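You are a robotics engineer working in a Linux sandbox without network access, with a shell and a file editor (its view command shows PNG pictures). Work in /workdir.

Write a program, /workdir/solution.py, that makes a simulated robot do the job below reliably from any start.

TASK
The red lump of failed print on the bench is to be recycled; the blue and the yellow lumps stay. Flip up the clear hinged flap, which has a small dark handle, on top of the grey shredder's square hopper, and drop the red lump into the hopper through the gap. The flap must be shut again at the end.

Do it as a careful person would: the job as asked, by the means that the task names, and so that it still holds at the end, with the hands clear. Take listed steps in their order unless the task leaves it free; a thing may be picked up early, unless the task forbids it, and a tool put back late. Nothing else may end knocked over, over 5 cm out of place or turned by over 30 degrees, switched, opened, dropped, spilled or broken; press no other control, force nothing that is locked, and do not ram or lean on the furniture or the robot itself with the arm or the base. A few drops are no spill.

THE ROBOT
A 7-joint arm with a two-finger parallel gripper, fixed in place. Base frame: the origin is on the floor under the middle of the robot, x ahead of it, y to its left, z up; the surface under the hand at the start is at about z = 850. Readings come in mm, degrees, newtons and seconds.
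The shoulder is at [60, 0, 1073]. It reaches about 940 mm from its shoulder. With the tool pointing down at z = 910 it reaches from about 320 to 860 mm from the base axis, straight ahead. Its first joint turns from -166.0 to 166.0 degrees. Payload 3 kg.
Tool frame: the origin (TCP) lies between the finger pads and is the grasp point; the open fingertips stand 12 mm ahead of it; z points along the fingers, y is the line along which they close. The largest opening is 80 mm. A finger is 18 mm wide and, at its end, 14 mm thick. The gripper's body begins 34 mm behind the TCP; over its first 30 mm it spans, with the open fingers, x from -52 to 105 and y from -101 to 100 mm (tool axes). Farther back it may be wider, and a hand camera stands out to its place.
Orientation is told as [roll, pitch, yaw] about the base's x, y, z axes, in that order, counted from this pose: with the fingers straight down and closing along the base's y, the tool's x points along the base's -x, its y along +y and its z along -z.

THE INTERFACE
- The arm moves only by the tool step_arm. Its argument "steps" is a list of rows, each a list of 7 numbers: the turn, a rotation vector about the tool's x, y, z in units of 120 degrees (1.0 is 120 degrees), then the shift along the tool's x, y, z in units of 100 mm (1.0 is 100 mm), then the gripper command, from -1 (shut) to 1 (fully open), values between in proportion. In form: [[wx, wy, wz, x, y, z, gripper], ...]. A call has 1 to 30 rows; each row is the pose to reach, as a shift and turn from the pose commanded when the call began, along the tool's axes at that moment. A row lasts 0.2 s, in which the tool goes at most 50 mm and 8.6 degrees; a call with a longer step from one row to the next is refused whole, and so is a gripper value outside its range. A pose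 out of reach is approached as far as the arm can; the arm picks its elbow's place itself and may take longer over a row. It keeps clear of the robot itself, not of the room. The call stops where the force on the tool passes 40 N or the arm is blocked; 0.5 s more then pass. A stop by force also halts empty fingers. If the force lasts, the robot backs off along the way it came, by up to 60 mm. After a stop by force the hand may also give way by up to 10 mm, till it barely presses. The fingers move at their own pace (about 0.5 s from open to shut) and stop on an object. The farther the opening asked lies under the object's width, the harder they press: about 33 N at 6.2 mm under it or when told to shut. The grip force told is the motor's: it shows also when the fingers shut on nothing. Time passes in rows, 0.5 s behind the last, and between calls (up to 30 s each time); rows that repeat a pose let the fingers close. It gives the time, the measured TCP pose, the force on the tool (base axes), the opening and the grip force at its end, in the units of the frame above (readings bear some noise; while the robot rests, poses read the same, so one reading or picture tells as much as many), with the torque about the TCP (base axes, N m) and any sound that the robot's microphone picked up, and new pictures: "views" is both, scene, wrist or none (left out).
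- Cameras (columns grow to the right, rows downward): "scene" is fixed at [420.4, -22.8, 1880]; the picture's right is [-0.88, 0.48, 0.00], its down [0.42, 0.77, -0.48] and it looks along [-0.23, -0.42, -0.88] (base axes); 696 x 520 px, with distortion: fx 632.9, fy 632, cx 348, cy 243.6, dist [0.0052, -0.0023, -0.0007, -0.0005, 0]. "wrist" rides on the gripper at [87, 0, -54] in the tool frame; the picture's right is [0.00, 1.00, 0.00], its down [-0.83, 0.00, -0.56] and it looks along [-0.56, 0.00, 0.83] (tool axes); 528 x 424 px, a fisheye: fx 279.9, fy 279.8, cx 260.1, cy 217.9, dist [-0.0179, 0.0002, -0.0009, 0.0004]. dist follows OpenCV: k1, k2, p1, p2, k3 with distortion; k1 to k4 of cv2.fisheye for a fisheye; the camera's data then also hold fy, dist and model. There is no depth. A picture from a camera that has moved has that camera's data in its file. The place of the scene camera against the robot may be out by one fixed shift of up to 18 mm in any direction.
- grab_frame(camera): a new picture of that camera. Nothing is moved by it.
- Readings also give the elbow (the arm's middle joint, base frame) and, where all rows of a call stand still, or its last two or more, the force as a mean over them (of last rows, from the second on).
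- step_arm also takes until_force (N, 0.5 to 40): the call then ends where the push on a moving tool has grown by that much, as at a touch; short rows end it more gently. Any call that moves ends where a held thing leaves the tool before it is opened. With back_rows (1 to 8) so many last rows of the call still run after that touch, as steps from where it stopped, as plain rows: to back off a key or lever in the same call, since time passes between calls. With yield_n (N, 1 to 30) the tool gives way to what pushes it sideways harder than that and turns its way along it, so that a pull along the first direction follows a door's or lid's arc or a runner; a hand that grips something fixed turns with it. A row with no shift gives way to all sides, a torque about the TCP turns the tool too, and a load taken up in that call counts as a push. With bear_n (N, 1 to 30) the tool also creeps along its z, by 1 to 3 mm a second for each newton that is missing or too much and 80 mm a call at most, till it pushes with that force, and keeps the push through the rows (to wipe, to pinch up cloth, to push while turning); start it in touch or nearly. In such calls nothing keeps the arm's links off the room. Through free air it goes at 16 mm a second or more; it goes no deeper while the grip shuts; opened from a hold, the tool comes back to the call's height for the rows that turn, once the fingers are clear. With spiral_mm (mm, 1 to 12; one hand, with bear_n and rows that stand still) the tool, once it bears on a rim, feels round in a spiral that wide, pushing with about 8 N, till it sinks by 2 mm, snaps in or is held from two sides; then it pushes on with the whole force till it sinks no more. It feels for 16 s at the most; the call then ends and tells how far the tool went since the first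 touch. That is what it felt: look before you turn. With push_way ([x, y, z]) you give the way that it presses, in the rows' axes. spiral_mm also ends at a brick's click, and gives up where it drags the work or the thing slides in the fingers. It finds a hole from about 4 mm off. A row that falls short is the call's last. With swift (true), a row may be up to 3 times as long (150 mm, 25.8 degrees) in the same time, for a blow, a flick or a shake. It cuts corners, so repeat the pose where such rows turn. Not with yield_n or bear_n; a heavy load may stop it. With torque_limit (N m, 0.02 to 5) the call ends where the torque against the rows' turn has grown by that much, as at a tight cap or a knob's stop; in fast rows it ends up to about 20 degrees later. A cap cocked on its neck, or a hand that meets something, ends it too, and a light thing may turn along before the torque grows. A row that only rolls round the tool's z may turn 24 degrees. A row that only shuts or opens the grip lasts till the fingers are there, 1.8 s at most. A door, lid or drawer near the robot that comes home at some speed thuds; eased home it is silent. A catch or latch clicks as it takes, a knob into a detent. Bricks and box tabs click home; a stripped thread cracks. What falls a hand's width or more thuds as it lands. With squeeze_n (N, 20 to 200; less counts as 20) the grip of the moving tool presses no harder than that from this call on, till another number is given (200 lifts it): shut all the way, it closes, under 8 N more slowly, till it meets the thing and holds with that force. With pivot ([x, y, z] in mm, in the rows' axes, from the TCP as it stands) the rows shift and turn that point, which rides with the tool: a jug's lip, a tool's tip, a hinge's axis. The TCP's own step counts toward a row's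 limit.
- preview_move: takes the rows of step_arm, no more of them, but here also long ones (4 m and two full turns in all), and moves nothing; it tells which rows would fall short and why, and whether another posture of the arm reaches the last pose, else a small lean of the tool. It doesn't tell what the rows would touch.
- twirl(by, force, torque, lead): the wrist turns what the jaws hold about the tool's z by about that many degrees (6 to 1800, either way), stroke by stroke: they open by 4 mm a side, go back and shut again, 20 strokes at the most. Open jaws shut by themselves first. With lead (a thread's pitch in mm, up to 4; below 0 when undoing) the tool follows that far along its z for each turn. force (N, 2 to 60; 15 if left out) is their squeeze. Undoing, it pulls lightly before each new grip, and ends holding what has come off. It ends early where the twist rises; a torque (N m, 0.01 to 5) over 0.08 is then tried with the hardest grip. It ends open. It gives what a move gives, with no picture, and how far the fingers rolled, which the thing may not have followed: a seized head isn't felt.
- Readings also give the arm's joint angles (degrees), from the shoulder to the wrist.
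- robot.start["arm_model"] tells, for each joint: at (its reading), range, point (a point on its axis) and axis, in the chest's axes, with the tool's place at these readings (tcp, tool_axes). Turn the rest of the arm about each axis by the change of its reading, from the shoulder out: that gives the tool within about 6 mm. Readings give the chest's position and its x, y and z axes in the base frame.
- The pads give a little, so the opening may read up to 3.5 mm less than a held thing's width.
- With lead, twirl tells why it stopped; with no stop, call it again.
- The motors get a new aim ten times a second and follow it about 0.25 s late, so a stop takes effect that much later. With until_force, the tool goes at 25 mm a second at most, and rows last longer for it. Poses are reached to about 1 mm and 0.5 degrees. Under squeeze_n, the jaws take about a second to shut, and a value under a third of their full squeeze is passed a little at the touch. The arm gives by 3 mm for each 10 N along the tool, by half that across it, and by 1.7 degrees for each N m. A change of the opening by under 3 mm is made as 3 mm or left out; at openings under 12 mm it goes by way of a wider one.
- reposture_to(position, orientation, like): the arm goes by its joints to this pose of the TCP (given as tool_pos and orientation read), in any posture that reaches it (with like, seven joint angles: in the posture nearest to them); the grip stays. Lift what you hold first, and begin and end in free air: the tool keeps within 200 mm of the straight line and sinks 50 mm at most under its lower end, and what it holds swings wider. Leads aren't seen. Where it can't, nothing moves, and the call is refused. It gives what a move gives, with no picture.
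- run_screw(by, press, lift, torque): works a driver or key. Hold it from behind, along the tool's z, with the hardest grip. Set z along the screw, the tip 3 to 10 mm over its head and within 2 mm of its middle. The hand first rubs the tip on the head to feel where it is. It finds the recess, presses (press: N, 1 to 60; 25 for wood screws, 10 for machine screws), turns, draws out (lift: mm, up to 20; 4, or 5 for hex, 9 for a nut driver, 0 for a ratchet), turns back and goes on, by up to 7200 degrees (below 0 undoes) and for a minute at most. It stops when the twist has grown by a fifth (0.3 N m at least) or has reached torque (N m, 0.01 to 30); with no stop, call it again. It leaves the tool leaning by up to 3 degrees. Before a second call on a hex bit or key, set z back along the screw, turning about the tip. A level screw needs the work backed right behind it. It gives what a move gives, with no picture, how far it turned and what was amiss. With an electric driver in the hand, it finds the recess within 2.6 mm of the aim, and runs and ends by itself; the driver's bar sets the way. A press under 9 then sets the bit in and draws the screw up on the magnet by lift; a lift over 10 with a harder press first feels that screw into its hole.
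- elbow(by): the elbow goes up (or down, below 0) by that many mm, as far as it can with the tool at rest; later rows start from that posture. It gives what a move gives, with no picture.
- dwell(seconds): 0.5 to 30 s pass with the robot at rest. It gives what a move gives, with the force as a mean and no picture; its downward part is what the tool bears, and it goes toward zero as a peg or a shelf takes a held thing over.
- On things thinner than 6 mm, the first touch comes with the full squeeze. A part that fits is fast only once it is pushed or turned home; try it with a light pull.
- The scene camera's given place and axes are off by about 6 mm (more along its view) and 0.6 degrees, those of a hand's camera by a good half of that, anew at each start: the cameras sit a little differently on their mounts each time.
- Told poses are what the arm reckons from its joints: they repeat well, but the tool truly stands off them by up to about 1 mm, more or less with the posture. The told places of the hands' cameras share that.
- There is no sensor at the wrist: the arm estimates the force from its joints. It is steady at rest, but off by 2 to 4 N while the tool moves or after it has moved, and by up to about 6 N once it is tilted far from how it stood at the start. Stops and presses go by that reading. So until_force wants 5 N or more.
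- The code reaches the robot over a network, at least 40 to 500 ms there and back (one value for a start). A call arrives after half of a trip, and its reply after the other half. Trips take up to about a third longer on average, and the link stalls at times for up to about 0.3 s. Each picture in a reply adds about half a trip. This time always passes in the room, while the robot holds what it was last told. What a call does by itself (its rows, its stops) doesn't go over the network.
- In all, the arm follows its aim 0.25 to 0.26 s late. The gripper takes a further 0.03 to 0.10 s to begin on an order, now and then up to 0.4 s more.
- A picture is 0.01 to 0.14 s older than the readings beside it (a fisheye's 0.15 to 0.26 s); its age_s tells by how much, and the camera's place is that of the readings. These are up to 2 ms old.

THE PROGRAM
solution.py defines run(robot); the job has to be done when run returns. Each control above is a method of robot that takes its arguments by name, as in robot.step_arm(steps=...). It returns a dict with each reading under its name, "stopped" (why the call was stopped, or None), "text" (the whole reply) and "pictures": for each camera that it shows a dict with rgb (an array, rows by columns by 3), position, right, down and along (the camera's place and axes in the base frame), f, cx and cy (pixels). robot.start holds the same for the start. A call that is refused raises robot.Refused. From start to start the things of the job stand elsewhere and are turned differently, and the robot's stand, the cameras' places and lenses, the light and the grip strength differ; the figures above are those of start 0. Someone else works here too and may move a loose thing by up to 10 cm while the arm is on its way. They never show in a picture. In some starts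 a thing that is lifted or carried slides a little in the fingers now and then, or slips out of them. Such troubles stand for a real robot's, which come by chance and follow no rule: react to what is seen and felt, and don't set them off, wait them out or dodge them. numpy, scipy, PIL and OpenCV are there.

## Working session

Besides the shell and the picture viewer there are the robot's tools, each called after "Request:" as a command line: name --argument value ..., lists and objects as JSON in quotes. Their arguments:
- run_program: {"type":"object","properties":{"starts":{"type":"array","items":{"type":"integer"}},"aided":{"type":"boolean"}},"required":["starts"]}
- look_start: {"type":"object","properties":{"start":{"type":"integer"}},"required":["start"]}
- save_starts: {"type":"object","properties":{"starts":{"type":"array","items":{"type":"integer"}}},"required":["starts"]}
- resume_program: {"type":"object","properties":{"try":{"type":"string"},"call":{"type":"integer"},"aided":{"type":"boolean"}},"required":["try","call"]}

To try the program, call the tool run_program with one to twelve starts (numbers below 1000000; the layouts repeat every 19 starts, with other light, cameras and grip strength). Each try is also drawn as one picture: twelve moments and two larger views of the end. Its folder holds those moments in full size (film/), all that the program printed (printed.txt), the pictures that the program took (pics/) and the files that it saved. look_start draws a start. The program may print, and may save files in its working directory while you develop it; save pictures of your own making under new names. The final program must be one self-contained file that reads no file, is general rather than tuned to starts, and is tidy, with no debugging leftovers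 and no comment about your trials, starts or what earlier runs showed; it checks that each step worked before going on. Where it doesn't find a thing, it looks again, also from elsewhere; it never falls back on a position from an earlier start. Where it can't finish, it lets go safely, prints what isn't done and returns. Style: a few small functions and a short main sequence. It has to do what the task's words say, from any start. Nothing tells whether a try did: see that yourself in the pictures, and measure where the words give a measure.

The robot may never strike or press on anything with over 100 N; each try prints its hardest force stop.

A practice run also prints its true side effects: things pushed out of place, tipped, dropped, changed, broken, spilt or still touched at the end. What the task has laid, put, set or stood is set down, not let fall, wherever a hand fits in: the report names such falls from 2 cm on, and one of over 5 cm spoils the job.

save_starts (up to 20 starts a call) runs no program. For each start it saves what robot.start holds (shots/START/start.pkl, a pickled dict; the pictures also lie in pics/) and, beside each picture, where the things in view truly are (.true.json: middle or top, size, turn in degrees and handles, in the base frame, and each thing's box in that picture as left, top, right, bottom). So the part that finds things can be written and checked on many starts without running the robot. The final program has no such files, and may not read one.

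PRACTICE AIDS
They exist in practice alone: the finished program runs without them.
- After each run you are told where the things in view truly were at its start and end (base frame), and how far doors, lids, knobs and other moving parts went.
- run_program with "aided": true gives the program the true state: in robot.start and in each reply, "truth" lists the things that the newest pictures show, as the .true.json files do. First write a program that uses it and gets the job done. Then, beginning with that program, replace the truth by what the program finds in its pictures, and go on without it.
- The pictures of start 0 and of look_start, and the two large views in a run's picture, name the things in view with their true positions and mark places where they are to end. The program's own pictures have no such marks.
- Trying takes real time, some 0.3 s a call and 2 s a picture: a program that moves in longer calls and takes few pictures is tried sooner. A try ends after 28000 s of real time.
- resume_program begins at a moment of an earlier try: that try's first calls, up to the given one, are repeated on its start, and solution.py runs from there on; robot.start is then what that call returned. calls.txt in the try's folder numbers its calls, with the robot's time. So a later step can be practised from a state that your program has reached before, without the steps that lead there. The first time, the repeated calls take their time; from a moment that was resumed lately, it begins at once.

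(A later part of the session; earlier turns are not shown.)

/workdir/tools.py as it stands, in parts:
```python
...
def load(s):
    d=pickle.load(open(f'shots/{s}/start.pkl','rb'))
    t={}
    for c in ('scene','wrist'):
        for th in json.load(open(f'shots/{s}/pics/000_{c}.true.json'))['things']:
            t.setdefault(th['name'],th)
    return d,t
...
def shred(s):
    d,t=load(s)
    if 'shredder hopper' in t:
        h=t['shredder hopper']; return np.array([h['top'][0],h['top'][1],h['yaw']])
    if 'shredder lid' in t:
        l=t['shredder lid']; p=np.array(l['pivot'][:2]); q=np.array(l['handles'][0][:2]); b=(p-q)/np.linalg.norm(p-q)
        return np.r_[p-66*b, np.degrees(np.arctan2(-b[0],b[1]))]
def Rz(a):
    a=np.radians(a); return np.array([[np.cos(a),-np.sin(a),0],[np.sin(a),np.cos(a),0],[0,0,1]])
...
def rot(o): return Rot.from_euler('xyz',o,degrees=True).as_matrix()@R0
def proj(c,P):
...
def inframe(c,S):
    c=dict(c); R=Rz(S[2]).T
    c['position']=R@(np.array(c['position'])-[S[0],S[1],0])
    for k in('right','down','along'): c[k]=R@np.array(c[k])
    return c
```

View /workdir/pics/zoom.png

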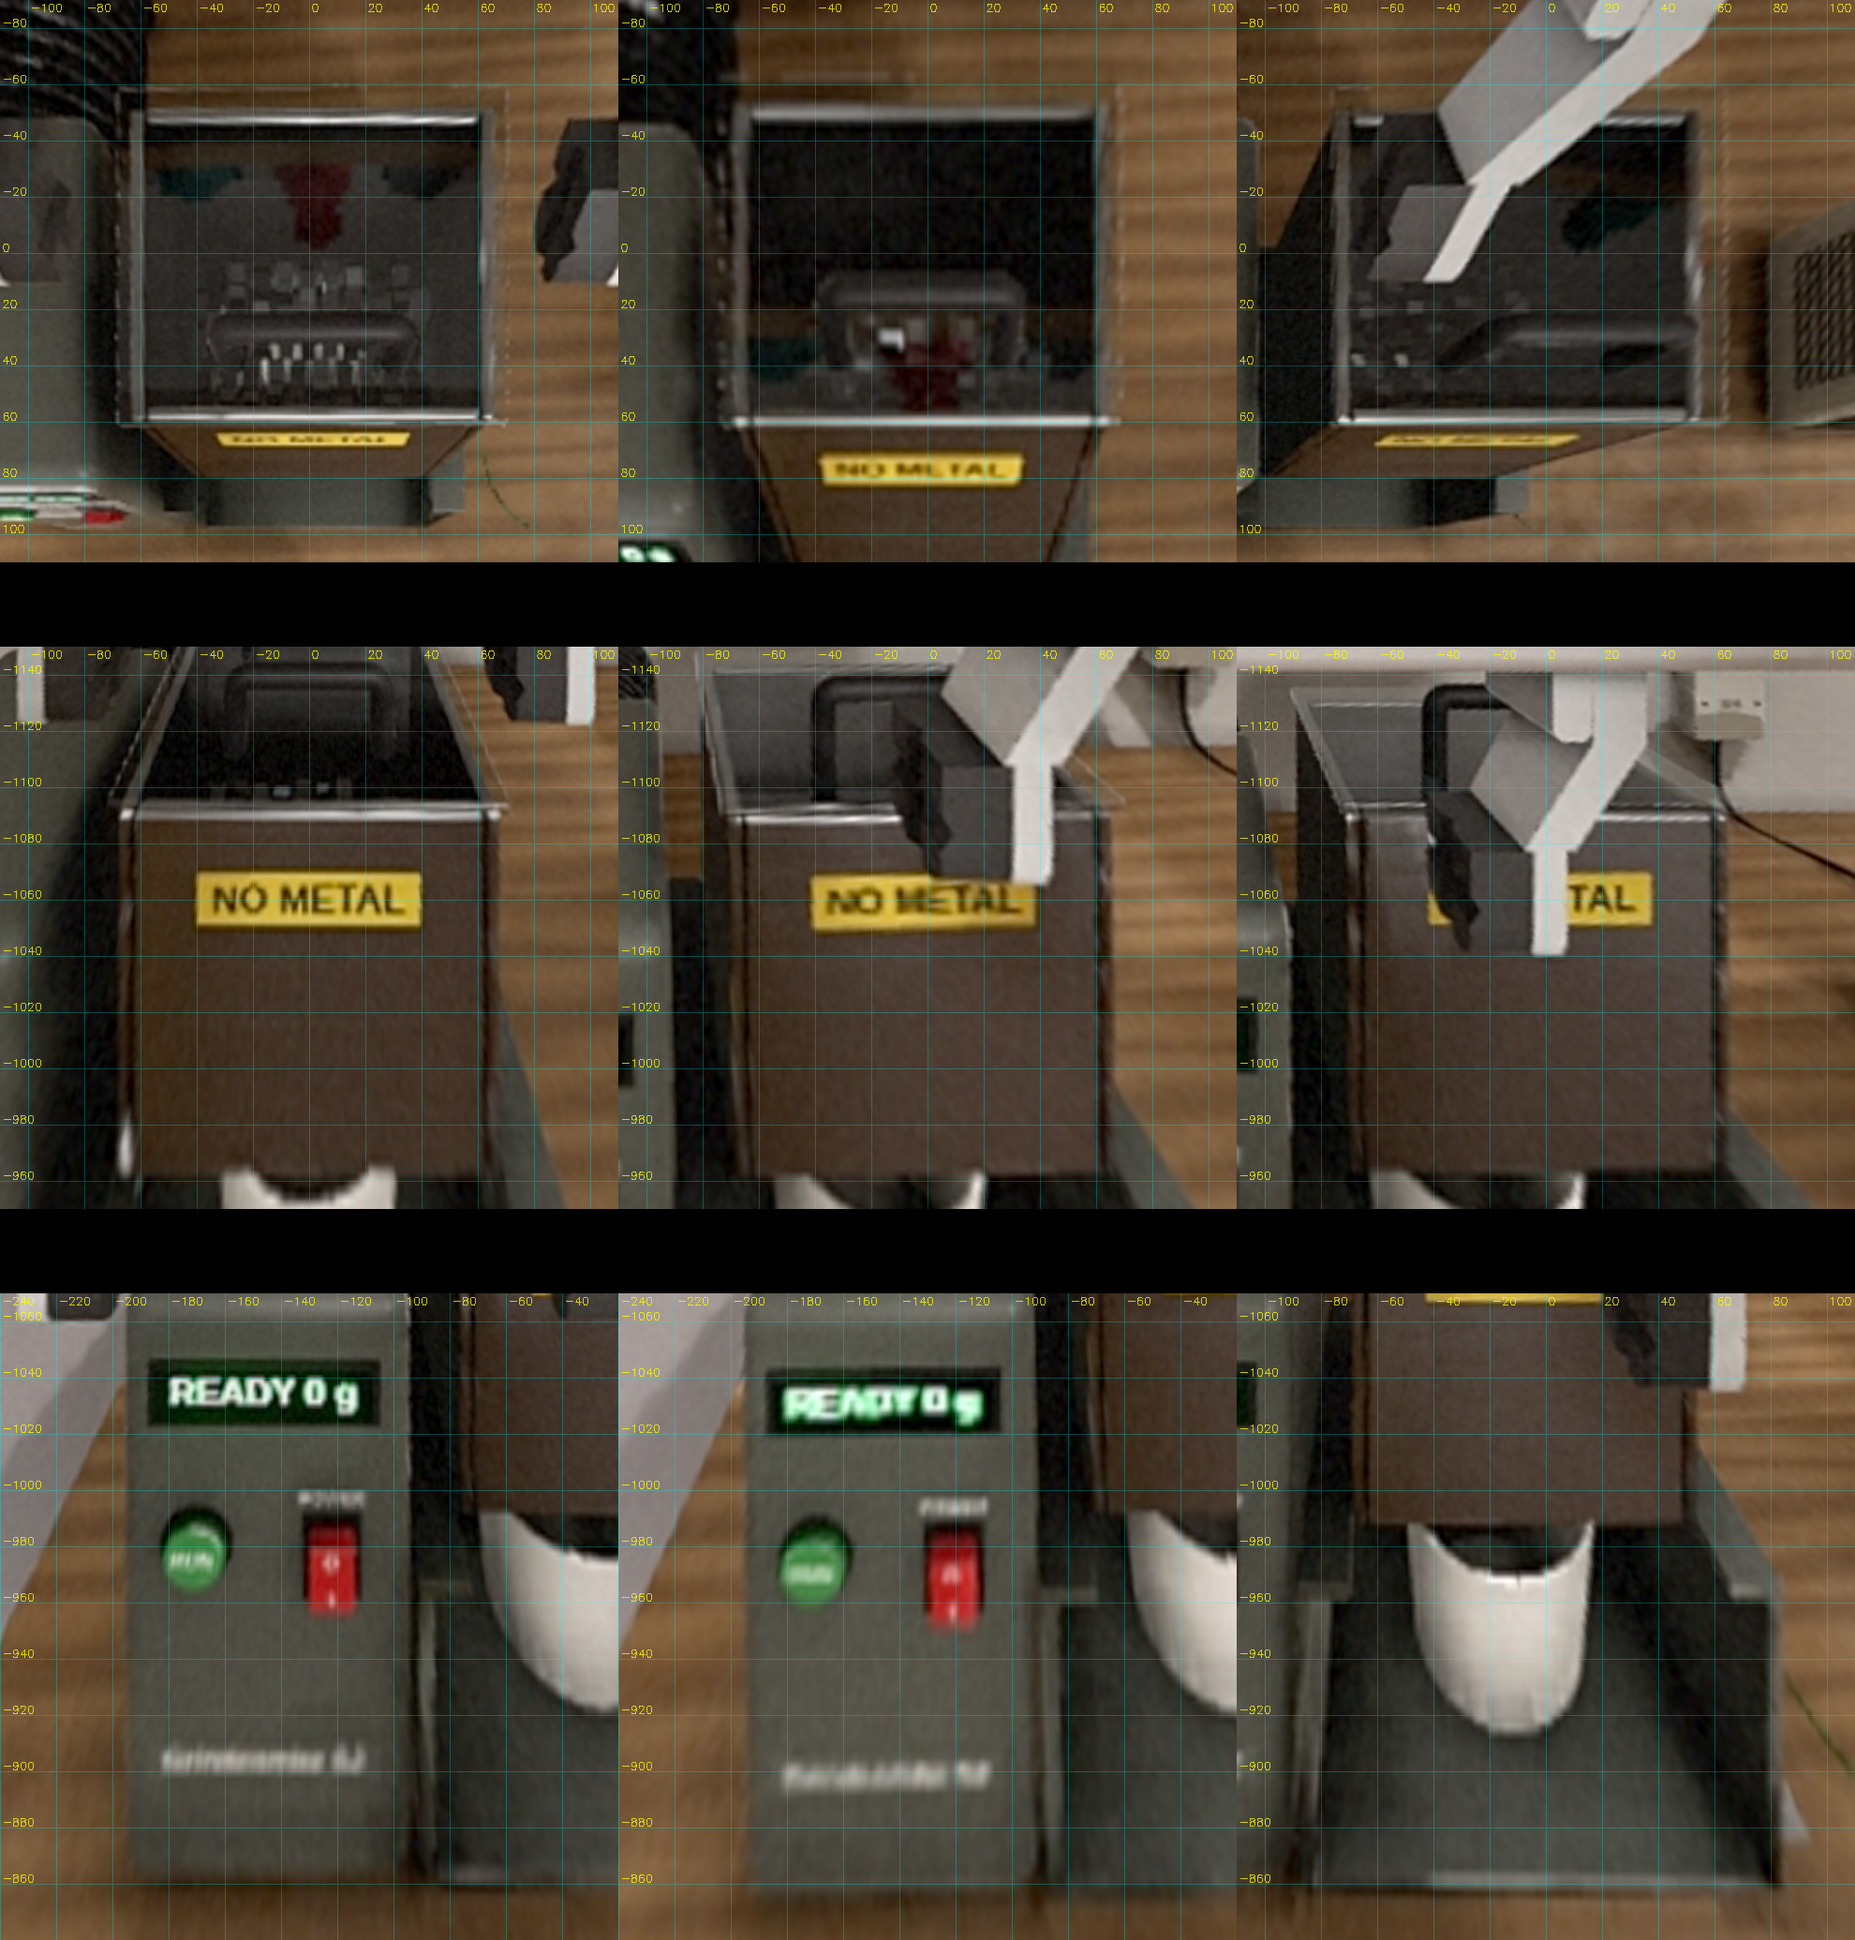

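View /workdir/pics/zoom2.png

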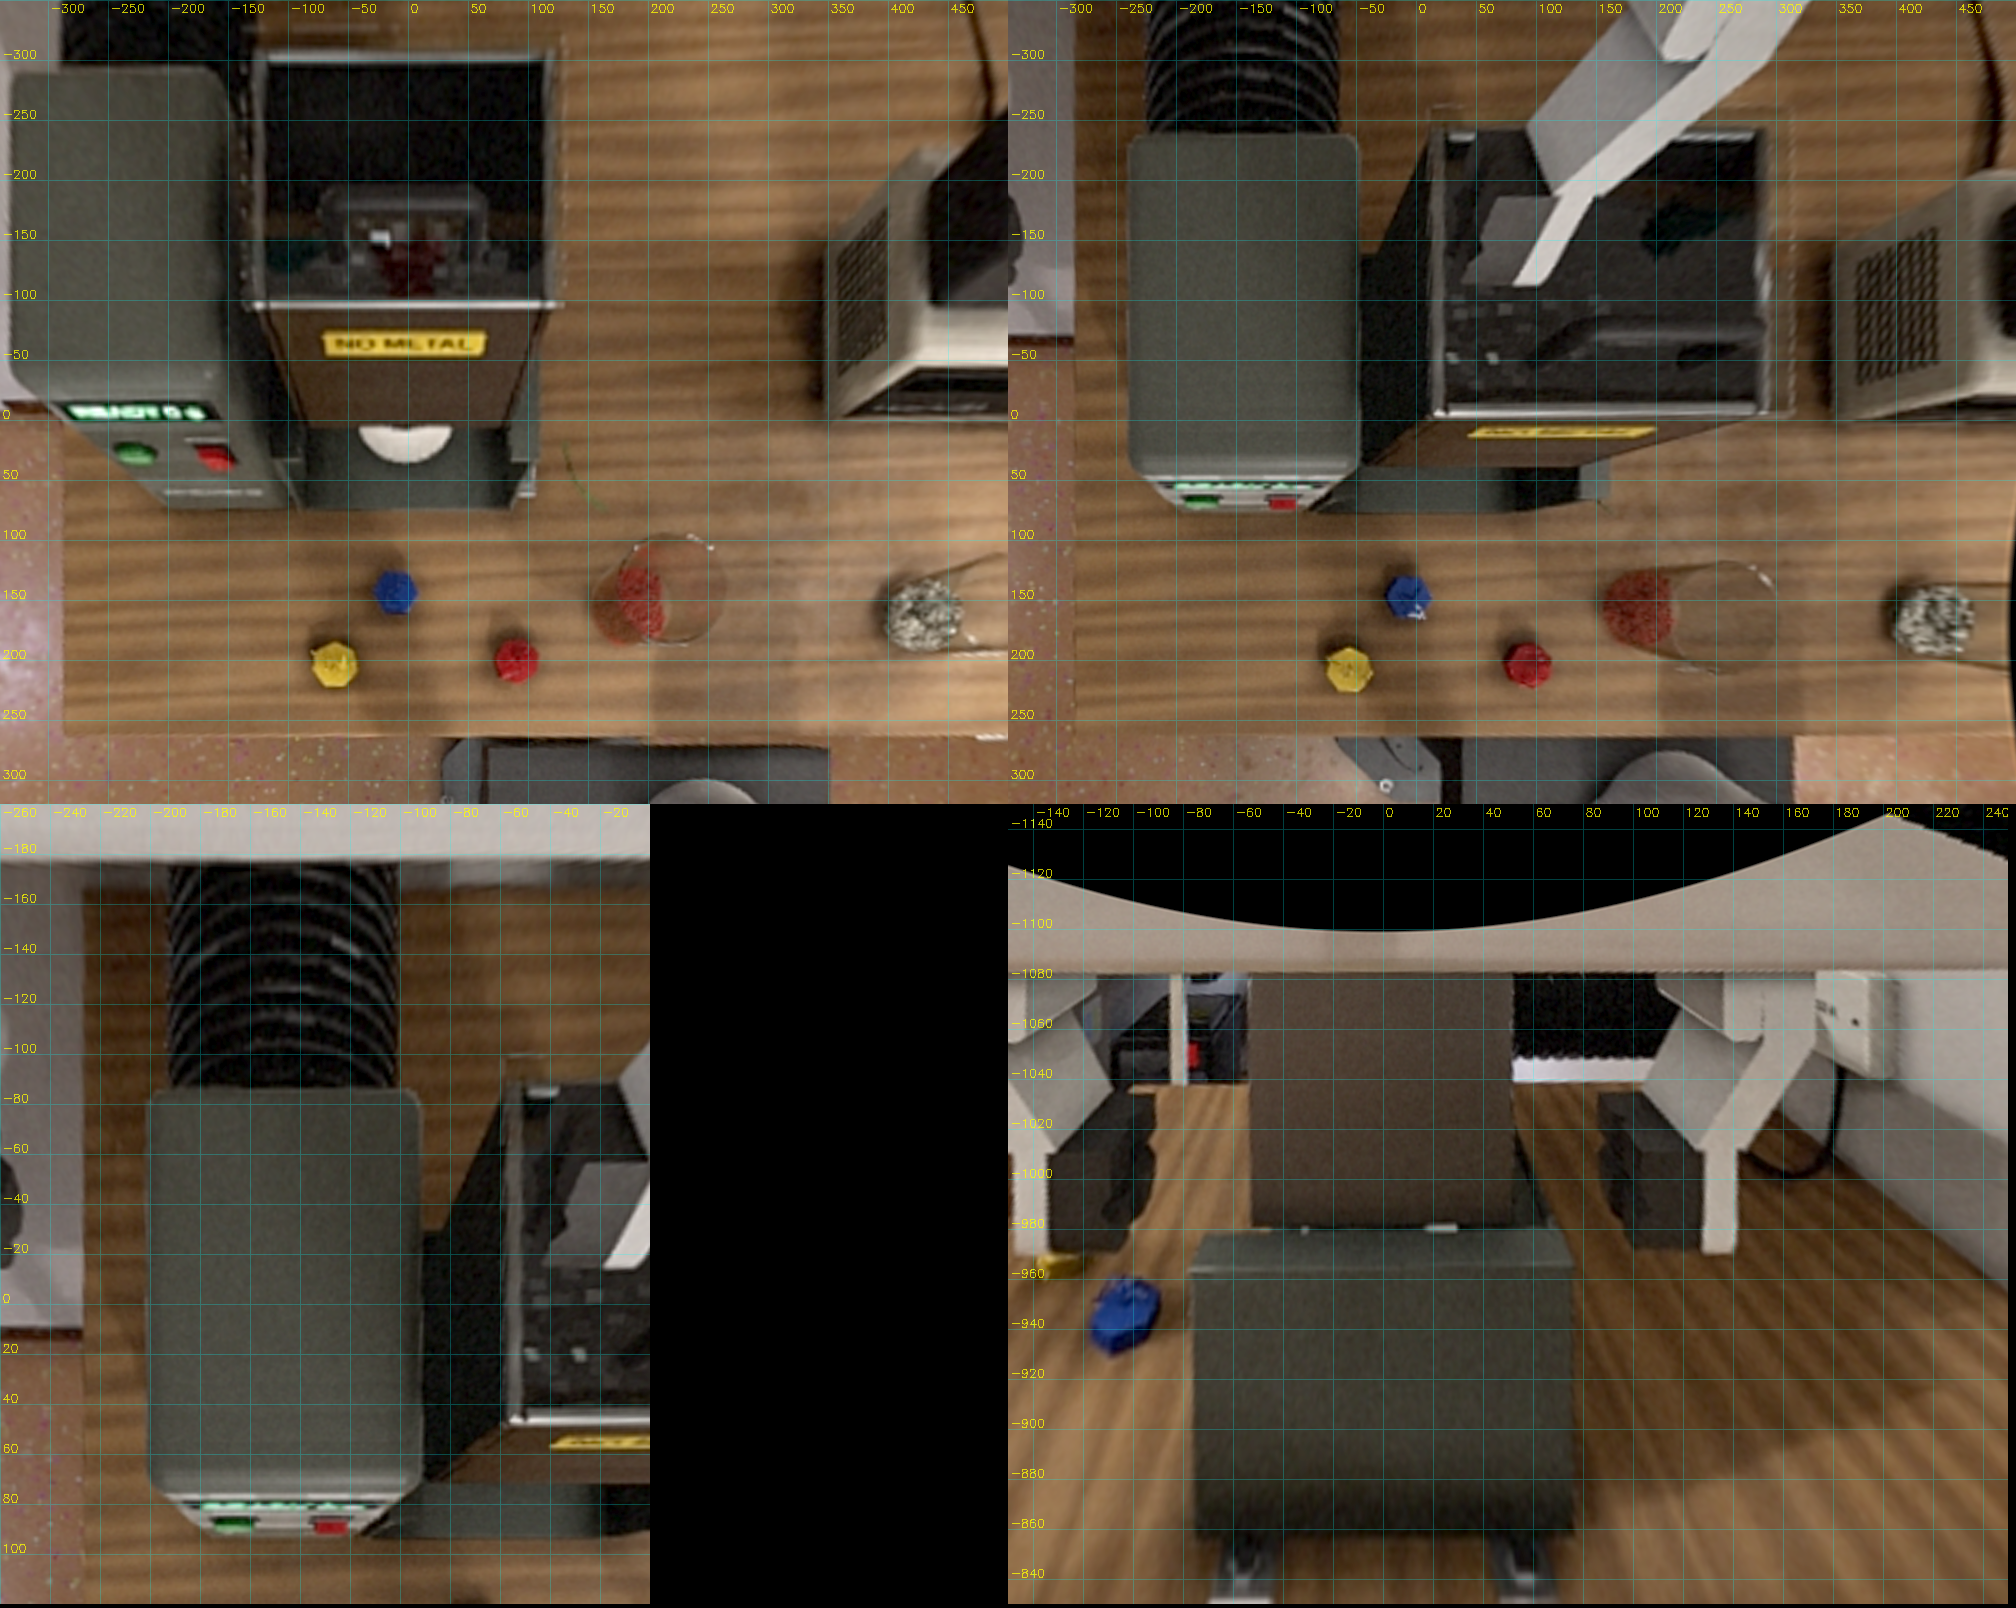

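```bash
cd /workdir; cat > kin_test.py <<'E'
from tools import *
np.set_printoptions(suppress=True,precision=1,linewidth=150)
class Kin:
    def __init__(s,st):
        m=st['arm_model']; o=np.array(st['chest position'])
        s.at=np.array(m['at']); s.rng=np.array(m['range']); s.pt=np.array(m['point'])+o; s.ax=np.array(m['axis']); s.ax/=np.linalg.norm(s.ax,axis=1)[:,None]
        s.tcp=np.array(m['tcp'])+o; s.R=np.array(m['tool_axes']).T
    def fk(s,q):
        R=np.eye(3);t=np.zeros(3);P=[];A=[]
        for j in range(7):
            P.append(R@s.pt[j]+t);A.append(R@s.ax[j])
            Q=Rot.from_rotvec(s.ax[j]*np.radians(q[j]-s.at[j])).as_matrix()
            t=t+R@(s.pt[j]-Q@s.pt[j]);R=R@Q
        return R@s.tcp+t,R@s.R,np.array(P),np.array(A)
    def ik(s,q,p,R,w=np.ones(7)):
        q=np.array(q,float)
        for i in range(5):
            a,B,P,A=s.fk(q)
            J=np.r_[np.cross(A,a-P).T/1000,A.T]
            e=np.r_[(p-a)/1000,Rot.from_matrix(R@B.T).as_rotvec()]
            q+=np.degrees(w*(np.linalg.pinv(J*w)@e))
        return q
if __name__=='__main__':
  for s,run in((2,'005_start2'),(14,'003_start14')):
    d,t=load(s);K=Kin(d);log=[d]+pickle.load(open(f'runs/{run}/log.pkl','rb'))
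    for a,b in zip(log,log[1:]):
        p,R,_,_=K.fk(b['joint angles'])
        q=a['joint angles'];Ra=rot(a['orientation']);w=Rot.from_matrix(Ra.T@rot(b['orientation'])).as_rotvec()
        for k in np.linspace(0,1,20): q=K.ik(q,np.array(a['tool_pos'])*(1-k)+k*np.array(b['tool_pos']),Ra@Rot.from_rotvec(w*k).as_matrix())
        print(p-b['tool_pos'],np.degrees(Rot.from_matrix(R.T@rot(b['orientation'])).magnitude()).round(2),np.array(b['joint angles']),q-b['joint angles'])
E
python3 kin_test.py
```

```text
[ 0.4 -0.7 -0.4] 0.18 [ 12.5 -31.   25.6 106.7  13.  101.6  37.6] [-0.  -0.   0.1 -0.   0.1 -0.  -0.1]
[-0.1 -0.3 -0.1] 0.08 [  9.4 -48.   31.1 128.3  -0.8  62.2  38.5] [-0.1  0.   0.1 -0.1  0.1  0.   0. ]
[-0.2  0.2 -0.2] 0.06 [ 15.1 -33.6  26.2 128.5  14.3  82.5  35.6] [-0.1 -0.1  0.  -0.   0.1  0.  -0.1]
[-0.   0.3  0.7] 0.2 [ 15.8 -21.2  41.  123.3  14.2  73.4  50.8] [-0.3 -0.   0.2  0.   0.2  0.1 -0.1]
[-0.4  0.3 -0.4] 0.12 [ 13.8  14.4  39.   79.5  11.  104.5  54.3] [-0.3  0.1  0.3 -0.1 -0.1  0.1  0.2]
[-0.7  0.1 -0.4] 0.12 [  2.4  -8.5  29.8 101.9  17.7 106.8  33. ] [-0.5 -0.   0.4 -0.1 -0.  -0.  -0.1]
[0.  0.1 0. ] 0.05 [ 10.6 -38.5  41.2 133.3  24.9  78.7  40. ] [ 1.1  0.6 -0.7  0.1 -0.7 -0.3  0.7]
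[0.3 0.3 0.3] 0.14 [  8.9 -30.3  52.8 148.6  29.9  54.8  39.4] [ 0.2  0.1 -0.2  0.  -0.2  0.   0. ]
[0.1 0.4 0.2] 0.17 [  4.9 -29.3  62.6 153.8  27.   39.3  44.4] [-0.2 -0.2  0.2 -0.   0.3  0.2 -0.1]
[-0.1 -0.1 -0.2] 0.04 [ 11.2 -38.2  40.9 133.3  24.3  78.5  40.2] [-0.2 -0.1  0.2 -0.1  0.1  0.1 -0.1]
[-0.  -0.3  0.2] 0.07 [ 15.6 -46.    2.2 140.    1.9  86.1 -28.2] [-0.   0.1  0.  -0.   0.1  0.   0. ]
[-0.1  0.  -0.4] 0.09 [ 24.  -28.7 -12.4 142.5  -6.3  65.7 -74.6] [ 0.1 -0.1 -0.1  0.  -0.1 -0.   0. ]
[-0.   0.   0.3] 0.07 [ 15.6 -46.1   2.3 140.1   1.9  85.9 -28. ] [ 0.  -0.  -0.   0.1  0.  -0.1  0.1]
[-0.2 -0.2 -0. ] 0.15 [ -6.7 -31.5  58.6 112.9  26.5  85.3  90.6] [-0.4 -0.3  0.1 -0.   0.4  0.1 -0.4]
[-0.5 -0.1 -0.7] 0.05 [-57.7 -32.2 105.9  87.3  31.2  84.1 107.1] [-0.4  0.5  0.7 -0.1 -0.6 -0.2  0.4]
[-0.1 -0.3 -0.3] 0.08 [  6.9 -33.   44.9 121.   22.9  84.3  43.9] [-0.2 -0.1  0.1 -0.1  0.1  0.  -0. ]
[-0.6  0.3  0. ] 0.15 [ 11.4 -53.7  25.2 155.1  21.1  76.8  21.8] [-0.3 -0.   0.2 -0.   0.  -0.  -0.1]
[-0.4 -0.4 -0.2] 0.14 [ 15.6 -52.6  31.3 165.6  27.1  65.4  23.8] [-0.3 -0.1  0.3 -0.1  0.4  0.  -0.3]
[-0.1 -0.4  0.3] 0.03 [ 58.7 -32.2 -10.8 115.5  -5.6  96.2  48.9] [ 0.4 -0.  -0.3  0.  -0.2 -0.   0.2]
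[0.3 0.  0.1] 0.07 [ 58.5 -36.8 -10.9 133.6  -6.6  82.7  50.6] [-0.3  0.   0.2  0.   0.2  0.  -0.2]
[ 0.2 -0.4  0.1] 0.06 [ 56.3 -24.2 -16.7 119.   -6.7  84.4  41.6] [ 1.4 -0.2 -1.  -0.  -0.5  0.   0.6]
[ 0.1 -0.2  0.2] 0.1 [ 13.1 -24.6  17.7 119.3   7.6  84.2 118.7] [ 28.3   1.3 -22.6   0.1  -9.2  -0.5   8.5]
[-0.1 -0.1  0.4] 0.04 [ 13.4 -25.   18.6 128.2   8.3  75.6 118.3] [ 0.1  0.1 -0.1  0.  -0.1 -0.   0.1]
[-0.3 -0.3 -0.1] 0.1 [ 13.4 -24.3  19.4 133.3   8.6  69.9 118.2] [ 0.2  0.1 -0.1 -0.  -0.  -0.1  0.1]
[-0.1 -0.3 -0.3] 0.1 [ 13.4 -24.3  19.4 133.4   8.6  69.8 118.2] [ 0.   0.  -0.  -0.1  0.1  0.  -0. ]
[-0.1 -0.2  0.7] 0.09 [ 13.2 -23.   18.9 130.8   8.9  72.9 117.9] [ 0.   0.1  0.  -0.  -0.  -0.   0.1]
[ 0.  -0.1 -0. ] 0.08 [ 12.6 -20.3  18.3 125.5   8.8  78.2 117.7] [ 0.1 -0.  -0.1  0.   0.  -0.   0.1]
[ 0.1 -0.3  0.1] 0.07 [ 11.7 -15.   17.3 116.7   8.9  85.9 117.1] [ 0.1  0.  -0.1 -0.   0.  -0.  -0. ]
[ 0.4 -0.4 -0.6] 0.12 [ 10.9  -8.2  16.7 107.    8.6  93.4 117. ] [ 0.1 -0.1 -0.   0.   0.1 -0.1 -0. ]
[-0.  -0.6 -0.6] 0.15 [ 10.9  -8.2  16.7 107.    8.6  93.5 117. ] [ 0.  -0.   0.  -0.   0.1 -0.1 -0. ]
[-0.  -0.3 -0.3] 0.09 [ 10.5  -4.7  16.5  94.9   7.6 101.6 117.7] [ 0.1  0.  -0.1 -0.   0.1 -0.   0.1]
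[ 0.  -0.3 -0.1] 0.09 [ 10.5  -4.7  16.5  94.8   7.6 101.7 117.7] [ 0.  -0.  -0.   0.   0.1 -0.1  0.1]
```

Request:
save_starts --starts '[19,20,21,22,23,24,25,26,27,28,29,30,31,32,33,34,35,36,37,38]'

```text
shots/19: start.pkl, pics/000_scene.true.json, pics/000_wrist.true.json
shots/20: start.pkl, pics/000_scene.true.json, pics/000_wrist.true.json
shots/21: start.pkl, pics/000_scene.true.json, pics/000_wrist.true.json
shots/22: start.pkl, pics/000_scene.true.json, pics/000_wrist.true.json
shots/23: start.pkl, pics/000_scene.true.json, pics/000_wrist.true.json
shots/24: start.pkl, pics/000_scene.true.json, pics/000_wrist.true.json
shots/25: start.pkl, pics/000_scene.true.json, pics/000_wrist.true.json
shots/26: start.pkl, pics/000_scene.true.json, pics/000_wrist.true.json
shots/27: start.pkl, pics/000_scene.true.json, pics/000_wrist.true.json
shots/28: start.pkl, pics/000_scene.true.json, pics/000_wrist.true.json
shots/29: start.pkl, pics/000_scene.true.json, pics/000_wrist.true.json
shots/30: start.pkl, pics/000_scene.true.json, pics/000_wrist.true.json
shots/31: start.pkl, pics/000_scene.true.json, pics/000_wrist.true.json
shots/32: start.pkl, pics/000_scene.true.json, pics/000_wrist.true.json
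shots/33: start.pkl, pics/000_scene.true.json, pics/000_wrist.true.json
shots/34: start.pkl, pics/000_scene.true.json, pics/000_wrist.true.json
shots/35: start.pkl, pics/000_scene.true.json, pics/000_wrist.true.json
shots/36: start.pkl, pics/000_scene.true.json, pics/000_wrist.true.json
shots/37: start.pkl, pics/000_scene.true.json, pics/000_wrist.true.json
shots/38: start.pkl, pics/000_scene.true.json, pics/000_wrist.true.json
```

Request:
save_starts --starts '[39,40,41,42,43,44,45,46,47,48,49,50,51,52,53,54,55,56]'

```text
shots/39: start.pkl, pics/000_scene.true.json, pics/000_wrist.true.json
shots/40: start.pkl, pics/000_scene.true.json, pics/000_wrist.true.json
shots/41: start.pkl, pics/000_scene.true.json, pics/000_wrist.true.json
shots/42: start.pkl, pics/000_scene.true.json, pics/000_wrist.true.json
shots/43: start.pkl, pics/000_scene.true.json, pics/000_wrist.true.json
shots/44: start.pkl, pics/000_scene.true.json, pics/000_wrist.true.json
shots/45: start.pkl, pics/000_scene.true.json, pics/000_wrist.true.json
shots/46: start.pkl, pics/000_scene.true.json, pics/000_wrist.true.json
shots/47: start.pkl, pics/000_scene.true.json, pics/000_wrist.true.json
shots/48: start.pkl, pics/000_scene.true.json, pics/000_wrist.true.json
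shots/49: start.pkl, pics/000_scene.true.json, pics/000_wrist.true.json
shots/50: start.pkl, pics/000_scene.true.json, pics/000_wrist.true.json
shots/51: start.pkl, pics/000_scene.true.json, pics/000_wrist.true.json
shots/52: start.pkl, pics/000_scene.true.json, pics/000_wrist.true.json
shots/53: start.pkl, pics/000_scene.true.json, pics/000_wrist.true.json
shots/54: start.pkl, pics/000_scene.true.json, pics/000_wrist.true.json
shots/55: start.pkl, pics/000_scene.true.json, pics/000_wrist.true.json
shots/56: start.pkl, pics/000_scene.true.json, pics/000_wrist.true.json
```

```bash
cd /workdir; python3 -c "
from tools import *
np.set_printoptions(suppress=True,precision=2,linewidth=170)
for s in range(57):
    d,t=load(s); S=shred(s)
    if S is None: print(s,'none'); continue
    f=lambda p:(Rz(S[2]).T@(np.array(p)-[S[0],S[1],0]))
    c=inframe(d['pictures']['scene'],S); im=cv2.blur(c['rgb'],(5,5))
    out=[]
    for p in ((-147,0,1070),(0,15,1090),(-147,160,1040),(150,50,850)):
        u,v=proj(c,p).astype(int); out.append(im[v,u].tolist() if 0<=u<696 and 0<=v<520 else None)
    print(s,s%19,S.round().astype(int),f(t['failed print']['centre']).round().astype(int) if 'failed print' in t else None,*out)
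"
```

```text
0 0 [ 250 -450  180] [-261 -163  863] [63, 65, 54] [23, 22, 19] [38, 37, 36] [122, 87, 53]
1 1 [500 300 -90] [  43 -192  863] [55, 53, 44] [56, 54, 50] [8, 6, 5] [90, 61, 33]
2 2 [450 300 -90] [  92 -207  863] [57, 55, 47] [31, 30, 28] [19, 17, 16] [99, 67, 41]
3 3 [350 600   0] [ 282 -196  863] [55, 58, 48] [16, 15, 12] [12, 13, 12] [97, 69, 43]
4 4 [ 530 -177 -135] [ 283 -195  863] None [32, 31, 26] None [119, 87, 55]
5 5 [177 742 -45] [ -83 -104  863] [65, 65, 54] [27, 26, 22] [21, 19, 17] [117, 81, 48]
6 6 [450 300 -90] [  79 -174  863] [58, 57, 48] [19, 17, 14] [7, 6, 5] [102, 68, 37]
7 7 [500 550 -90] [  84 -173  863] [58, 61, 53] [16, 15, 13] [6, 5, 5] [102, 74, 46]
8 8 [450 300 -90] [  50 -175  863] [41, 43, 35] [20, 19, 16] [10, 9, 7] [84, 58, 33]
9 9 [500 250 -90] [ -51 -243  863] [55, 55, 46] [27, 25, 22] [31, 29, 29] [101, 69, 39]
10 10 [106 672  45] [ 116 -222  863] [70, 72, 62] [32, 30, 25] None [142, 107, 66]
11 11 [450 300 -90] [  63 -154  863] [48, 51, 43] [23, 23, 21] [8, 8, 7] [72, 49, 27]
12 12 [601 460 -45] [-255  -86  863] [62, 65, 56] [14, 13, 10] [43, 43, 42] [15, 13, 10]
13 13 [450 300 -90] [  41 -253  863] [49, 50, 41] [45, 47, 45] [16, 15, 14] [90, 63, 35]
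14 14 [450 250 -90] [-145 -151  863] [45, 46, 38] [22, 20, 19] [7, 6, 5] [87, 61, 36]
15 15 [ 530 -106 -135] [  20 -102  863] [58, 60, 51] [21, 21, 15] [5, 5, 5] [32, 32, 29]
16 none
17 17 [318 530  45] [ 172 -237  863] [59, 60, 51] [33, 32, 29] [27, 27, 26] [127, 90, 53]
18 18 [350 500   0] [ 270 -187  863] [54, 57, 49] [22, 21, 19] [4, 3, 3] [102, 74, 46]
19 0 [ 250 -450  180] [-261 -163  863] [61, 61, 51] [25, 23, 20] [7, 6, 6] [93, 63, 37]
20 1 [500 300 -90] [  43 -192  863] [40, 41, 34] [194, 193, 189] [23, 22, 21] [224, 226, 223]
21 2 [450 300 -90] [  92 -207  863] [52, 51, 40] [20, 17, 14] [5, 4, 3] [87, 58, 30]
22 3 [350 600   0] [ 282 -196  863] [68, 69, 59] [39, 38, 35] [7, 6, 5] [132, 95, 58]
23 4 [ 530 -176 -135] [ 284 -195  863] [48, 51, 42] [15, 15, 12] [13, 12, 12] [78, 54, 29]
24 none
25 6 [450 300 -90] [  79 -174  863] [58, 61, 52] [28, 26, 23] [11, 9, 8] None
26 7 [500 550 -90] [  84 -173  863] [58, 59, 50] [14, 12, 10] [9, 8, 7] [110, 78, 46]
27 8 [450 300 -90] [  50 -175  863] [51, 53, 45] [20, 20, 17] [15, 14, 12] [87, 60, 35]
28 9 [500 250 -90] [ -51 -243  863] None [25, 25, 23] None [88, 65, 40]
29 10 [106 672  45] [ 116 -222  863] [54, 56, 50] [52, 55, 55] [22, 21, 22] [20, 18, 16]
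30 11 [450 300 -90] [  63 -154  863] [47, 49, 43] [20, 21, 20] [5, 4, 4] [74, 51, 29]
31 12 [601 459 -45] [-255  -86  863] [59, 58, 47] [29, 28, 25] [12, 9, 7] [107, 73, 43]
32 13 [450 300 -90] [  41 -253  863] [46, 49, 41] [20, 20, 18] [11, 10, 9] [73, 52, 30]
33 14 [450 250 -90] [-145 -151  863] [49, 51, 42] [30, 29, 27] [12, 12, 11] [104, 75, 46]
34 15 [ 530 -106 -135] [  20 -102  863] [62, 64, 55] [19, 17, 14] [13, 12, 10] [107, 76, 46]
35 16 [700 250 -90] [-210 -130  863] [68, 67, 58] [19, 16, 13] [45, 43, 41] [126, 89, 57]
36 17 [318 530  45] [ 172 -237  863] [66, 67, 58] [18, 15, 12] [5, 4, 3] [94, 77, 58]
37 18 [350 500   0] [ 270 -187  863] [59, 60, 51] [24, 25, 22] [12, 11, 10] [101, 72, 44]
38 0 [ 250 -450  180] [-261 -163  863] [59, 63, 55] [24, 23, 20] [19, 18, 18] [88, 63, 36]
39 1 [500 300 -90] [  43 -192  863] [46, 47, 40] [22, 21, 19] [9, 7, 6] [53, 52, 48]
40 2 [450 300 -90] [  92 -207  863] [52, 53, 44] [28, 27, 25] [16, 15, 14] [87, 59, 34]
41 3 [350 600   0] [ 282 -196  863] [65, 67, 59] [18, 17, 15] [10, 9, 9] [143, 104, 64]
42 4 [ 530 -177 -135] [ 283 -195  863] [58, 58, 48] [23, 21, 18] [11, 9, 7] [91, 61, 35]
43 5 [177 742 -45] [ -83 -104  863] [48, 48, 38] [23, 21, 19] [9, 7, 6] [93, 63, 36]
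44 6 [450 300 -90] [  79 -174  863] [44, 46, 40] [23, 24, 22] [6, 6, 6] [38, 39, 37]
45 7 [500 550 -90] [  84 -173  863] [46, 48, 41] [15, 14, 12] [5, 5, 5] [95, 68, 41]
46 8 [450 300 -90] [  50 -175  863] [60, 60, 49] [24, 22, 18] [28, 27, 24] [95, 64, 35]
47 9 [500 250 -90] [ -51 -243  863] [50, 48, 38] [25, 22, 18] [22, 20, 19] [178, 168, 157]
48 10 [106 672  45] [ 116 -222  863] [68, 70, 59] [30, 29, 24] None [112, 81, 52]
49 11 [450 300 -90] [  63 -154  863] [52, 54, 48] [17, 16, 15] [7, 5, 5] [94, 67, 40]
50 none
51 13 [450 300 -90] [  41 -253  863] [50, 49, 40] [24, 23, 20] [9, 8, 6] [79, 52, 29]
52 14 [450 250 -90] [-145 -151  863] [39, 39, 31] [14, 13, 10] [4, 3, 2] [65, 45, 25]
53 15 [ 530 -106 -135] [  20 -102  863] [60, 60, 50] [18, 16, 12] [31, 29, 28] [73, 65, 54]
54 16 [700 250 -90] [-210 -130  863] [57, 58, 48] [19, 17, 14] [12, 11, 9] None
55 17 [318 530  45] [ 172 -237  863] [69, 72, 63] [26, 26, 24] [14, 14, 13] [133, 97, 59]
56 18 [350 500   0] [ 270 -187  863] [62, 64, 54] [42, 45, 43] [17, 17, 16] [136, 100, 61]
```

```bash
cd /workdir; mkdir -p parts; cat > parts/a_geom.py <<'E'
import itertools

import cv2
import numpy as np
from scipy.optimize import least_squares
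from scipy.spatial.transform import Rotation

DOWN = np.diag([-1.0, 1.0, -1.0])  # the tool's axes at orientation [0, 0, 0]
BENCH = 850.0


def turn(axes, degrees):
    return Rotation.from_euler(axes, degrees, degrees=True).as_matrix()


def grid(*axes):
    return np.array(list(itertools.product(*axes)), float)


def to_base(site, points):
    """Points of the shredder's frame in the base frame; a site is [x, y, yaw] of the hopper."""
    site, points = np.asarray(site, float)[..., None, :], np.atleast_2d(points)
    c, s = np.cos(np.radians(site[..., 2])), np.sin(np.radians(site[..., 2]))
    x, y, z = np.moveaxis(points, -1, 0)
    return np.stack(np.broadcast_arrays(site[..., 0] + c * x - s * y, site[..., 1] + s * x + c * y, z), -1)


def to_site(site, points):
    return (points - np.array([site[0], site[1], 0])) @ turn("z", site[2])


def project(cam, points):
    """Pixels of base points, and whether they are in the picture and clear of the fingers."""
    x, y, z = np.moveaxis((points - cam["position"]) @ np.array([cam["right"], cam["down"], cam["along"]]).T, -1, 0)
    k, off = np.r_[cam.get("dist", []), np.zeros(5)], np.hypot(x, y) + 1e-9
    seen = z > 0.45 * off
    if cam.get("model") == "fisheye":
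        angle = np.arctan2(off, z)
        scale = angle * np.polyval([*k[3::-1], 1], angle ** 2) / off
        seen &= (y < 0.26 * z) & (angle < 1.02)
    else:
        z = np.maximum(z, 1)
        scale = np.polyval([k[4], k[1], k[0], 1], (off / z) ** 2) / z
    u, v = cam["cx"] + cam["f"] * scale * x, cam["cy"] + cam.get("fy", cam["f"]) * scale * y
    height, width = cam["rgb"].shape[:2]
    return np.stack([u, v], -1), seen & (u > 1) & (v > 1) & (u < width - 2) & (v < height - 2)


def sample(cam, image, points, unseen=np.nan):
    """The values of a one-channel image where the camera sees these base points."""
    pixels, seen = project(cam, points)
    return np.where(seen, map_coordinates(image, [pixels[..., 1], pixels[..., 0]], order=1), unseen)


def colours(cam):
    """For each colour that matters, an image of how well the pixels match it (0 to 1)."""
    r, g, b = np.moveaxis(np.log(cv2.GaussianBlur(cam["rgb"].astype(np.float32), (0, 0), 1) + 6), -1, 0)
    over = lambda value, level, width: np.clip(0.5 + (value - level) / width, 0, 1)
    warm = over(r - b, 0.42, 0.25)
    return {"wood": warm * over(r, 3.6, 0.4) * over(0.6, r - g, 0.2) * over(0.85, g - b, 0.2),
            "grey": (1 - warm) * over(g, 3.5, 0.3) * over(4.8, g, 0.4),
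            "dark": over(3.85, r, 0.5) * over(0.6, r - b, 0.3),
            "yellow": over(g - b, 0.85, 0.3) * over(0.4, r - g, 0.2),
            "red": over(r - g, 0.8, 0.4)}
E
sed -i 's/^from scipy.optimize/from scipy.ndimage import map_coordinates\nfrom scipy.optimize/' parts/a_geom.py
cat > parts/b_find.py <<'E'


def patch(xs, ys, zs):
    return grid(*(np.linspace(*a) if np.ndim(a) else [a] for a in (xs, ys, zs)))


LOOKS = [("dark", patch((-45, 45, 3), (-35, 35, 3), 1090)),         # hopper
         ("grey", patch((-182, -112, 2), (-62, 62, 4), 1070)),      # drive housing
         ("dark", patch((-170, -124, 2), (110, 230, 3), 1020)),     # motor
         ("wood", patch((-220, 120, 6), (-230, -130, 2), BENCH)),   # bench in front
         ("wood", patch((140, 260, 2), (-60, 200, 4), BENCH)),      # bench to the right
         ("wood", patch((-40, 80, 3), (200, 280, 2), BENCH))]       # bench behind


def likeness(cams, sites):
    """How much the pictures look like the shredder standing at each of the sites (0 to 1)."""
    total, count = np.zeros((2, len(LOOKS), len(sites)))
    for cam in cams:
        images = colours(cam)
        for i, (colour, points) in enumerate(LOOKS):
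            values = sample(cam, images[colour], to_base(sites, points))
            total[i] += np.nansum(values, 1)
            count[i] += np.isfinite(values).sum(1)
    return np.average((total + 1.2) / (count + 3), 0, [2, 2, 1, 1, 1, 1])


def best_site(cams, sites):
    scores = likeness(cams, sites)
    weights = np.exp((scores - scores.max()) / 0.005)
    near = np.abs(sites - sites[scores.argmax()]).max(1) < 40
    return np.average(sites[near], 0, weights[near]), scores.max()


def spot_shredder(cams):
    """A rough site of the shredder anywhere in reach, and how good the match is."""
    spots = patch((-900, 900, 91), (-900, 900, 91), 1090)
    spots = spots[np.abs(np.hypot(*spots.T[:2]) - 620) < 320]
    dark = np.max([sample(cam, colours(cam)["dark"], spots, 0) for cam in cams], 0) > 0.3
    sites = (spots[dark, None] * [1, 1, 0] + grid([0], [0], range(0, 360, 10))).reshape(-1, 3)
    site, _ = best_site(cams, sites)
    return best_site(cams, site + patch((-32, 32, 17), (-32, 32, 17), (-12, 12, 13)))
E
cat parts/a_geom.py parts/b_find.py > sol_dev.py
cat >> tools.py <<'E'
LAY={}
def layout(s):
    for k in (s%19,s%19+19,s%19+38):
        S=shred(k)
        if S is not None: return S
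E
cat > t_coarse.py <<'E'
from tools import *
import sol_dev as D, time
np.set_printoptions(suppress=True,precision=1,linewidth=170)
for s in range(57):
    d,t=load(s); S=layout(s); o=[]
    t0=time.time()
    for cams in ([d['pictures']['scene']],list(d['pictures'].values())):
        site,sc=D.spot_shredder(cams); e=site-S; e[2]=(e[2]+180)%360-180
        o+=[e,round(sc,2)]
    print(s,*o,round(time.time()-t0,1))
E
python3 t_coarse.py
```

```text
0 [  4.1 -12.8   3.6] 0.84 [  4.9 -12.1   3.3] 0.87 0.2
1 [  3.2 -20.6   0.8] 0.82 [ -3.7 -11.5   0.4] 0.89 0.2
2 [-11.4   5.    1.2] 0.82 [-6.8 -5.1  0.5] 0.87 0.2
3 [ -8.4 -10.4   0. ] 0.84 [-11.7 -13.3   0.4] 0.85 0.2
4 [-10.3  11.3  -2.4] 0.8 [-5.  10.3 -2. ] 0.83 0.2
5 [3.5 6.6 1.5] 0.83 [3.6 4.1 2.5] 0.81 0.2
6 [ 12.1 -17.3   0.8] 0.81 [ 5.8 -8.5  1. ] 0.8 0.2
7 [-3.7 -3.9 -0.7] 0.83 [-9.8 -4.9 -2.3] 0.85 0.2
8 [ 5.8 30.6 -1.2] 0.75 [ 2.7  9.1 -1.1] 0.82 0.2
9 [-0.7  8.  -2.4] 0.83 [-1.7  3.3 -1.5] 0.82 0.2
10 [-3.5 10.1 -2.1] 0.71 [-4.1 11.1 -1.4] 0.72 0.2
11 [18.9  2.9  0.9] 0.84 [ 5.5 -1.6  1.9] 0.84 0.2
12 [-15.9  -2.1  -3. ] 0.81 [-6.5 -6.6 -0.1] 0.82 0.3
13 [14.   9.   3.1] 0.8 [17.6  9.8  2.4] 0.83 0.2
14 [-1.6  8.6 -0.6] 0.84 [-3.4  3.2 -0.2] 0.81 0.2
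15 [-18.6  27.2  -3.7] 0.71 [-13.2  12.7  -4.1] 0.79 0.3
16 [20.  24.   2.3] 0.8 [20.4  7.   3.2] 0.81 0.2
17 [-11.6   1.7  -0.3] 0.84 [-4.2  2.4 -0.3] 0.84 0.2
18 [12.9  2.2  0.2] 0.74 [9.7 9.4 1.5] 0.77 0.2
19 [-1.   9.7  1.4] 0.79 [-8.1  2.6  1.9] 0.87 0.2
20 [ -13.7   68.5 -155.5] 0.65 [-1.4  6.7  2. ] 0.75 0.2
21 [13.  -3.4  0.8] 0.79 [10.8 -6.1  1.9] 0.87 0.2
22 [ -4.8 -10.8  -1.8] 0.84 [ 1.1 -9.4 -5.4] 0.85 0.2
23 [ 5.2  4.1 -1.2] 0.81 [-0.7 -0.7  1.2] 0.79 0.3
24 [22.   4.5  2. ] 0.82 [23.8  2.8  2.3] 0.83 0.2
25 [1.6 7.  1.1] 0.75 [-3.5 -3.5 -2.7] 0.78 0.2
26 [-3.4 -6.8 -0.1] 0.83 [-5.1  1.   1.3] 0.9 0.2
27 [ 2.3  9.9 -1.4] 0.77 [-4.2  4.2 -2. ] 0.82 0.2
28 [ 1.6 -6.8 -2.5] 0.76 [-0.5 -7.7 -3.1] 0.76 0.2
29 [15.2 10.6 -1.2] 0.83 [12.2  6.9 -1.7] 0.84 0.2
30 [ 9.5 -1.6 -0.3] 0.79 [3.1 1.8 0.4] 0.87 0.3
31 [ 18.9 -20.6   1.8] 0.81 [  7.1 -13.    2.9] 0.82 0.2
32 [6.  4.5 1. ] 0.78 [7.2 5.  2.4] 0.8 0.2
33 [6.4 0.9 0.5] 0.79 [10.4 -0.2  0.2] 0.84 0.2
34 [-20.1  15.9  -1.8] 0.84 [-11.9   9.9   0.1] 0.87 0.2
35 [-6.6 -0.5  1.7] 0.83 [-3.  -4.7  2.7] 0.85 0.2
36 [ 7.1 13.   0.7] 0.82 [ 7.6  2.  -3.1] 0.85 0.2
37 [-5.3  4.2  3.1] 0.78 [-7.4  2.3  3. ] 0.8 0.2
38 [-8.8 -5.1 -0.7] 0.84 [-9.5 -1.   1.2] 0.83 0.2
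39 [-2.1  1.   4. ] 0.74 [-0.8 -0.6  1.9] 0.83 0.2
40 [-1.6 10.5 -1.4] 0.84 [-0.2  7.3 -1.1] 0.88 0.2
41 [-0.9 -0.2 -3. ] 0.83 [ 3.8  2.3 -1.1] 0.81 0.2
42 [-4.8  7.  -2.2] 0.71 [ 0.2  0.9 -0.3] 0.82 0.2
43 [ -1.9 -15.9  -0.9] 0.8 [ -5.1 -22.5  -3.8] 0.82 0.2
44 [ -0.3 -16.5   8.6] 0.66 [-2.7 -7.7  3.9] 0.76 0.2
45 [ -0.3 -23.    0.4] 0.8 [ -2.1 -22.4   0.3] 0.82 0.2
46 [-0.2  5.9 -4.8] 0.79 [ 0.5 -5.6  0.7] 0.86 0.2
47 [2.8 9.4 0.8] 0.72 [6.1 2.8 1.8] 0.82 0.2
48 [22.5  1.3 -2. ] 0.74 [18.   0.5 -4.3] 0.75 0.2
49 [ 7.  -6.1  0.7] 0.83 [ 8.5 -8.9  1.3] 0.84 0.2
50 [ 1.3  7.9 -2.9] 0.81 [ 0.6  5.6 -2.8] 0.82 0.2
51 [-8.9 -7.6  2.6] 0.8 [-6.6 -7.1  3.6] 0.81 0.2
52 [-14.1   9.6  -0.7] 0.82 [-9.3  3.5 -1.5] 0.82 0.2
53 [-16.7  -2.7  -1.3] 0.81 [-11.4   0.7  -2.3] 0.86 0.2
54 [-4.3 16.   3.7] 0.81 [-5.6  6.9  4.4] 0.85 0.2
55 [-9.7 13.3  1.6] 0.83 [-8.  14.3  2.9] 0.76 0.2
56 [-0.2 12.1 -5. ] 0.68 [ 6.6  5.8 -1.9] 0.73 0.2
```

```bash
cd /workdir; cat >> tools.py <<'E'
def ray(c,u,v):
    x,y=(u-c['cx'])/c['f'],(v-c['cy'])/c['fy']
    if c['model']=='fisheye':
        r=np.hypot(x,y); t=r
        for i in range(5): t=r/(1+c['dist'][0]*t*t+c['dist'][1]*t**4)
        x,y,z=x/r*np.sin(t),y/r*np.sin(t),np.cos(t)
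    else: z=1
    return x*np.array(c['right'])+y*np.array(c['down'])+z*np.array(c['along'])
def hit(c,u,v,axis,val):
    d=ray(c,u,v); return np.array(c['position'])+d*(val-c['position'][axis])/d[axis]
E
python3 -c "
from tools import *
np.set_printoptions(suppress=True,precision=0,linewidth=170)
for s,(u,v) in {1:(140,82),6:(80,325),9:(45,420),14:(645,385),17:(100,448),10:(595,420),8:(82,200),3:(275,117)}.items():
    c=load(s)[0]['pictures']['scene']; print(s,hit(c,u,v,2,742))
log=pickle.load(open('runs/005_start2/log.pkl','rb'))
C=[inframe(r['pictures']['wrist'],(450,300,-90)) for r in log]
c=C[1]
print('shelf front',hit(c,250,366,2,1430),hit(c,250,374,2,1450),hit(c,366,372,2,1440),'bracket',hit(c,300,300,1,330),hit(c,303,362,2,1430),'wall',hit(c,250,118,2,850), 'shelf back',hit(c,250,350,1,330))
c=inframe(load(17)[0]['pictures']['scene'],shred(17)); print(hit(c,72,140,2,1450),hit(c,200,5,2,1450))
c=inframe(load(13)[0]['pictures']['scene'],shred(13)); print('funnel',hit(c,562,100,2,1100), 'motor end',hit(c,195,42,2,1040),'bench',hit(c,145,22,2,850))
c=inframe(load(1)[0]['pictures']['wrist'],shred(1)); print('funnel',hit(c,185,195,2,1100),hit(c,185,195,2,1050))
"

```

```text
1 [-156.  154.  742.]
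6 [-141.  161.  742.]
9 [-146.  182.  742.]
14 [-154.  181.  742.]
17 [-178.  175.  742.]
10 [-173.  187.  742.]
8 [-159.  196.  742.]
3 [-174.  152.  742.]
shelf front [  18.  248. 1430.] [  19.  269. 1450.] [-157.  203. 1440.] bracket [ -73.  330. 1323.] [ -70.  269. 1430.] wall [ 29. 425. 850.] shelf back [  21.  330. 1419.]
[-179.  220. 1450.] [  51.  218. 1450.]
funnel [ 468.   67. 1100.] motor end [-154.  245. 1040.] bench [-295.  402.  850.]
funnel [ 481.   52. 1100.] [ 497.   80. 1050.]
```

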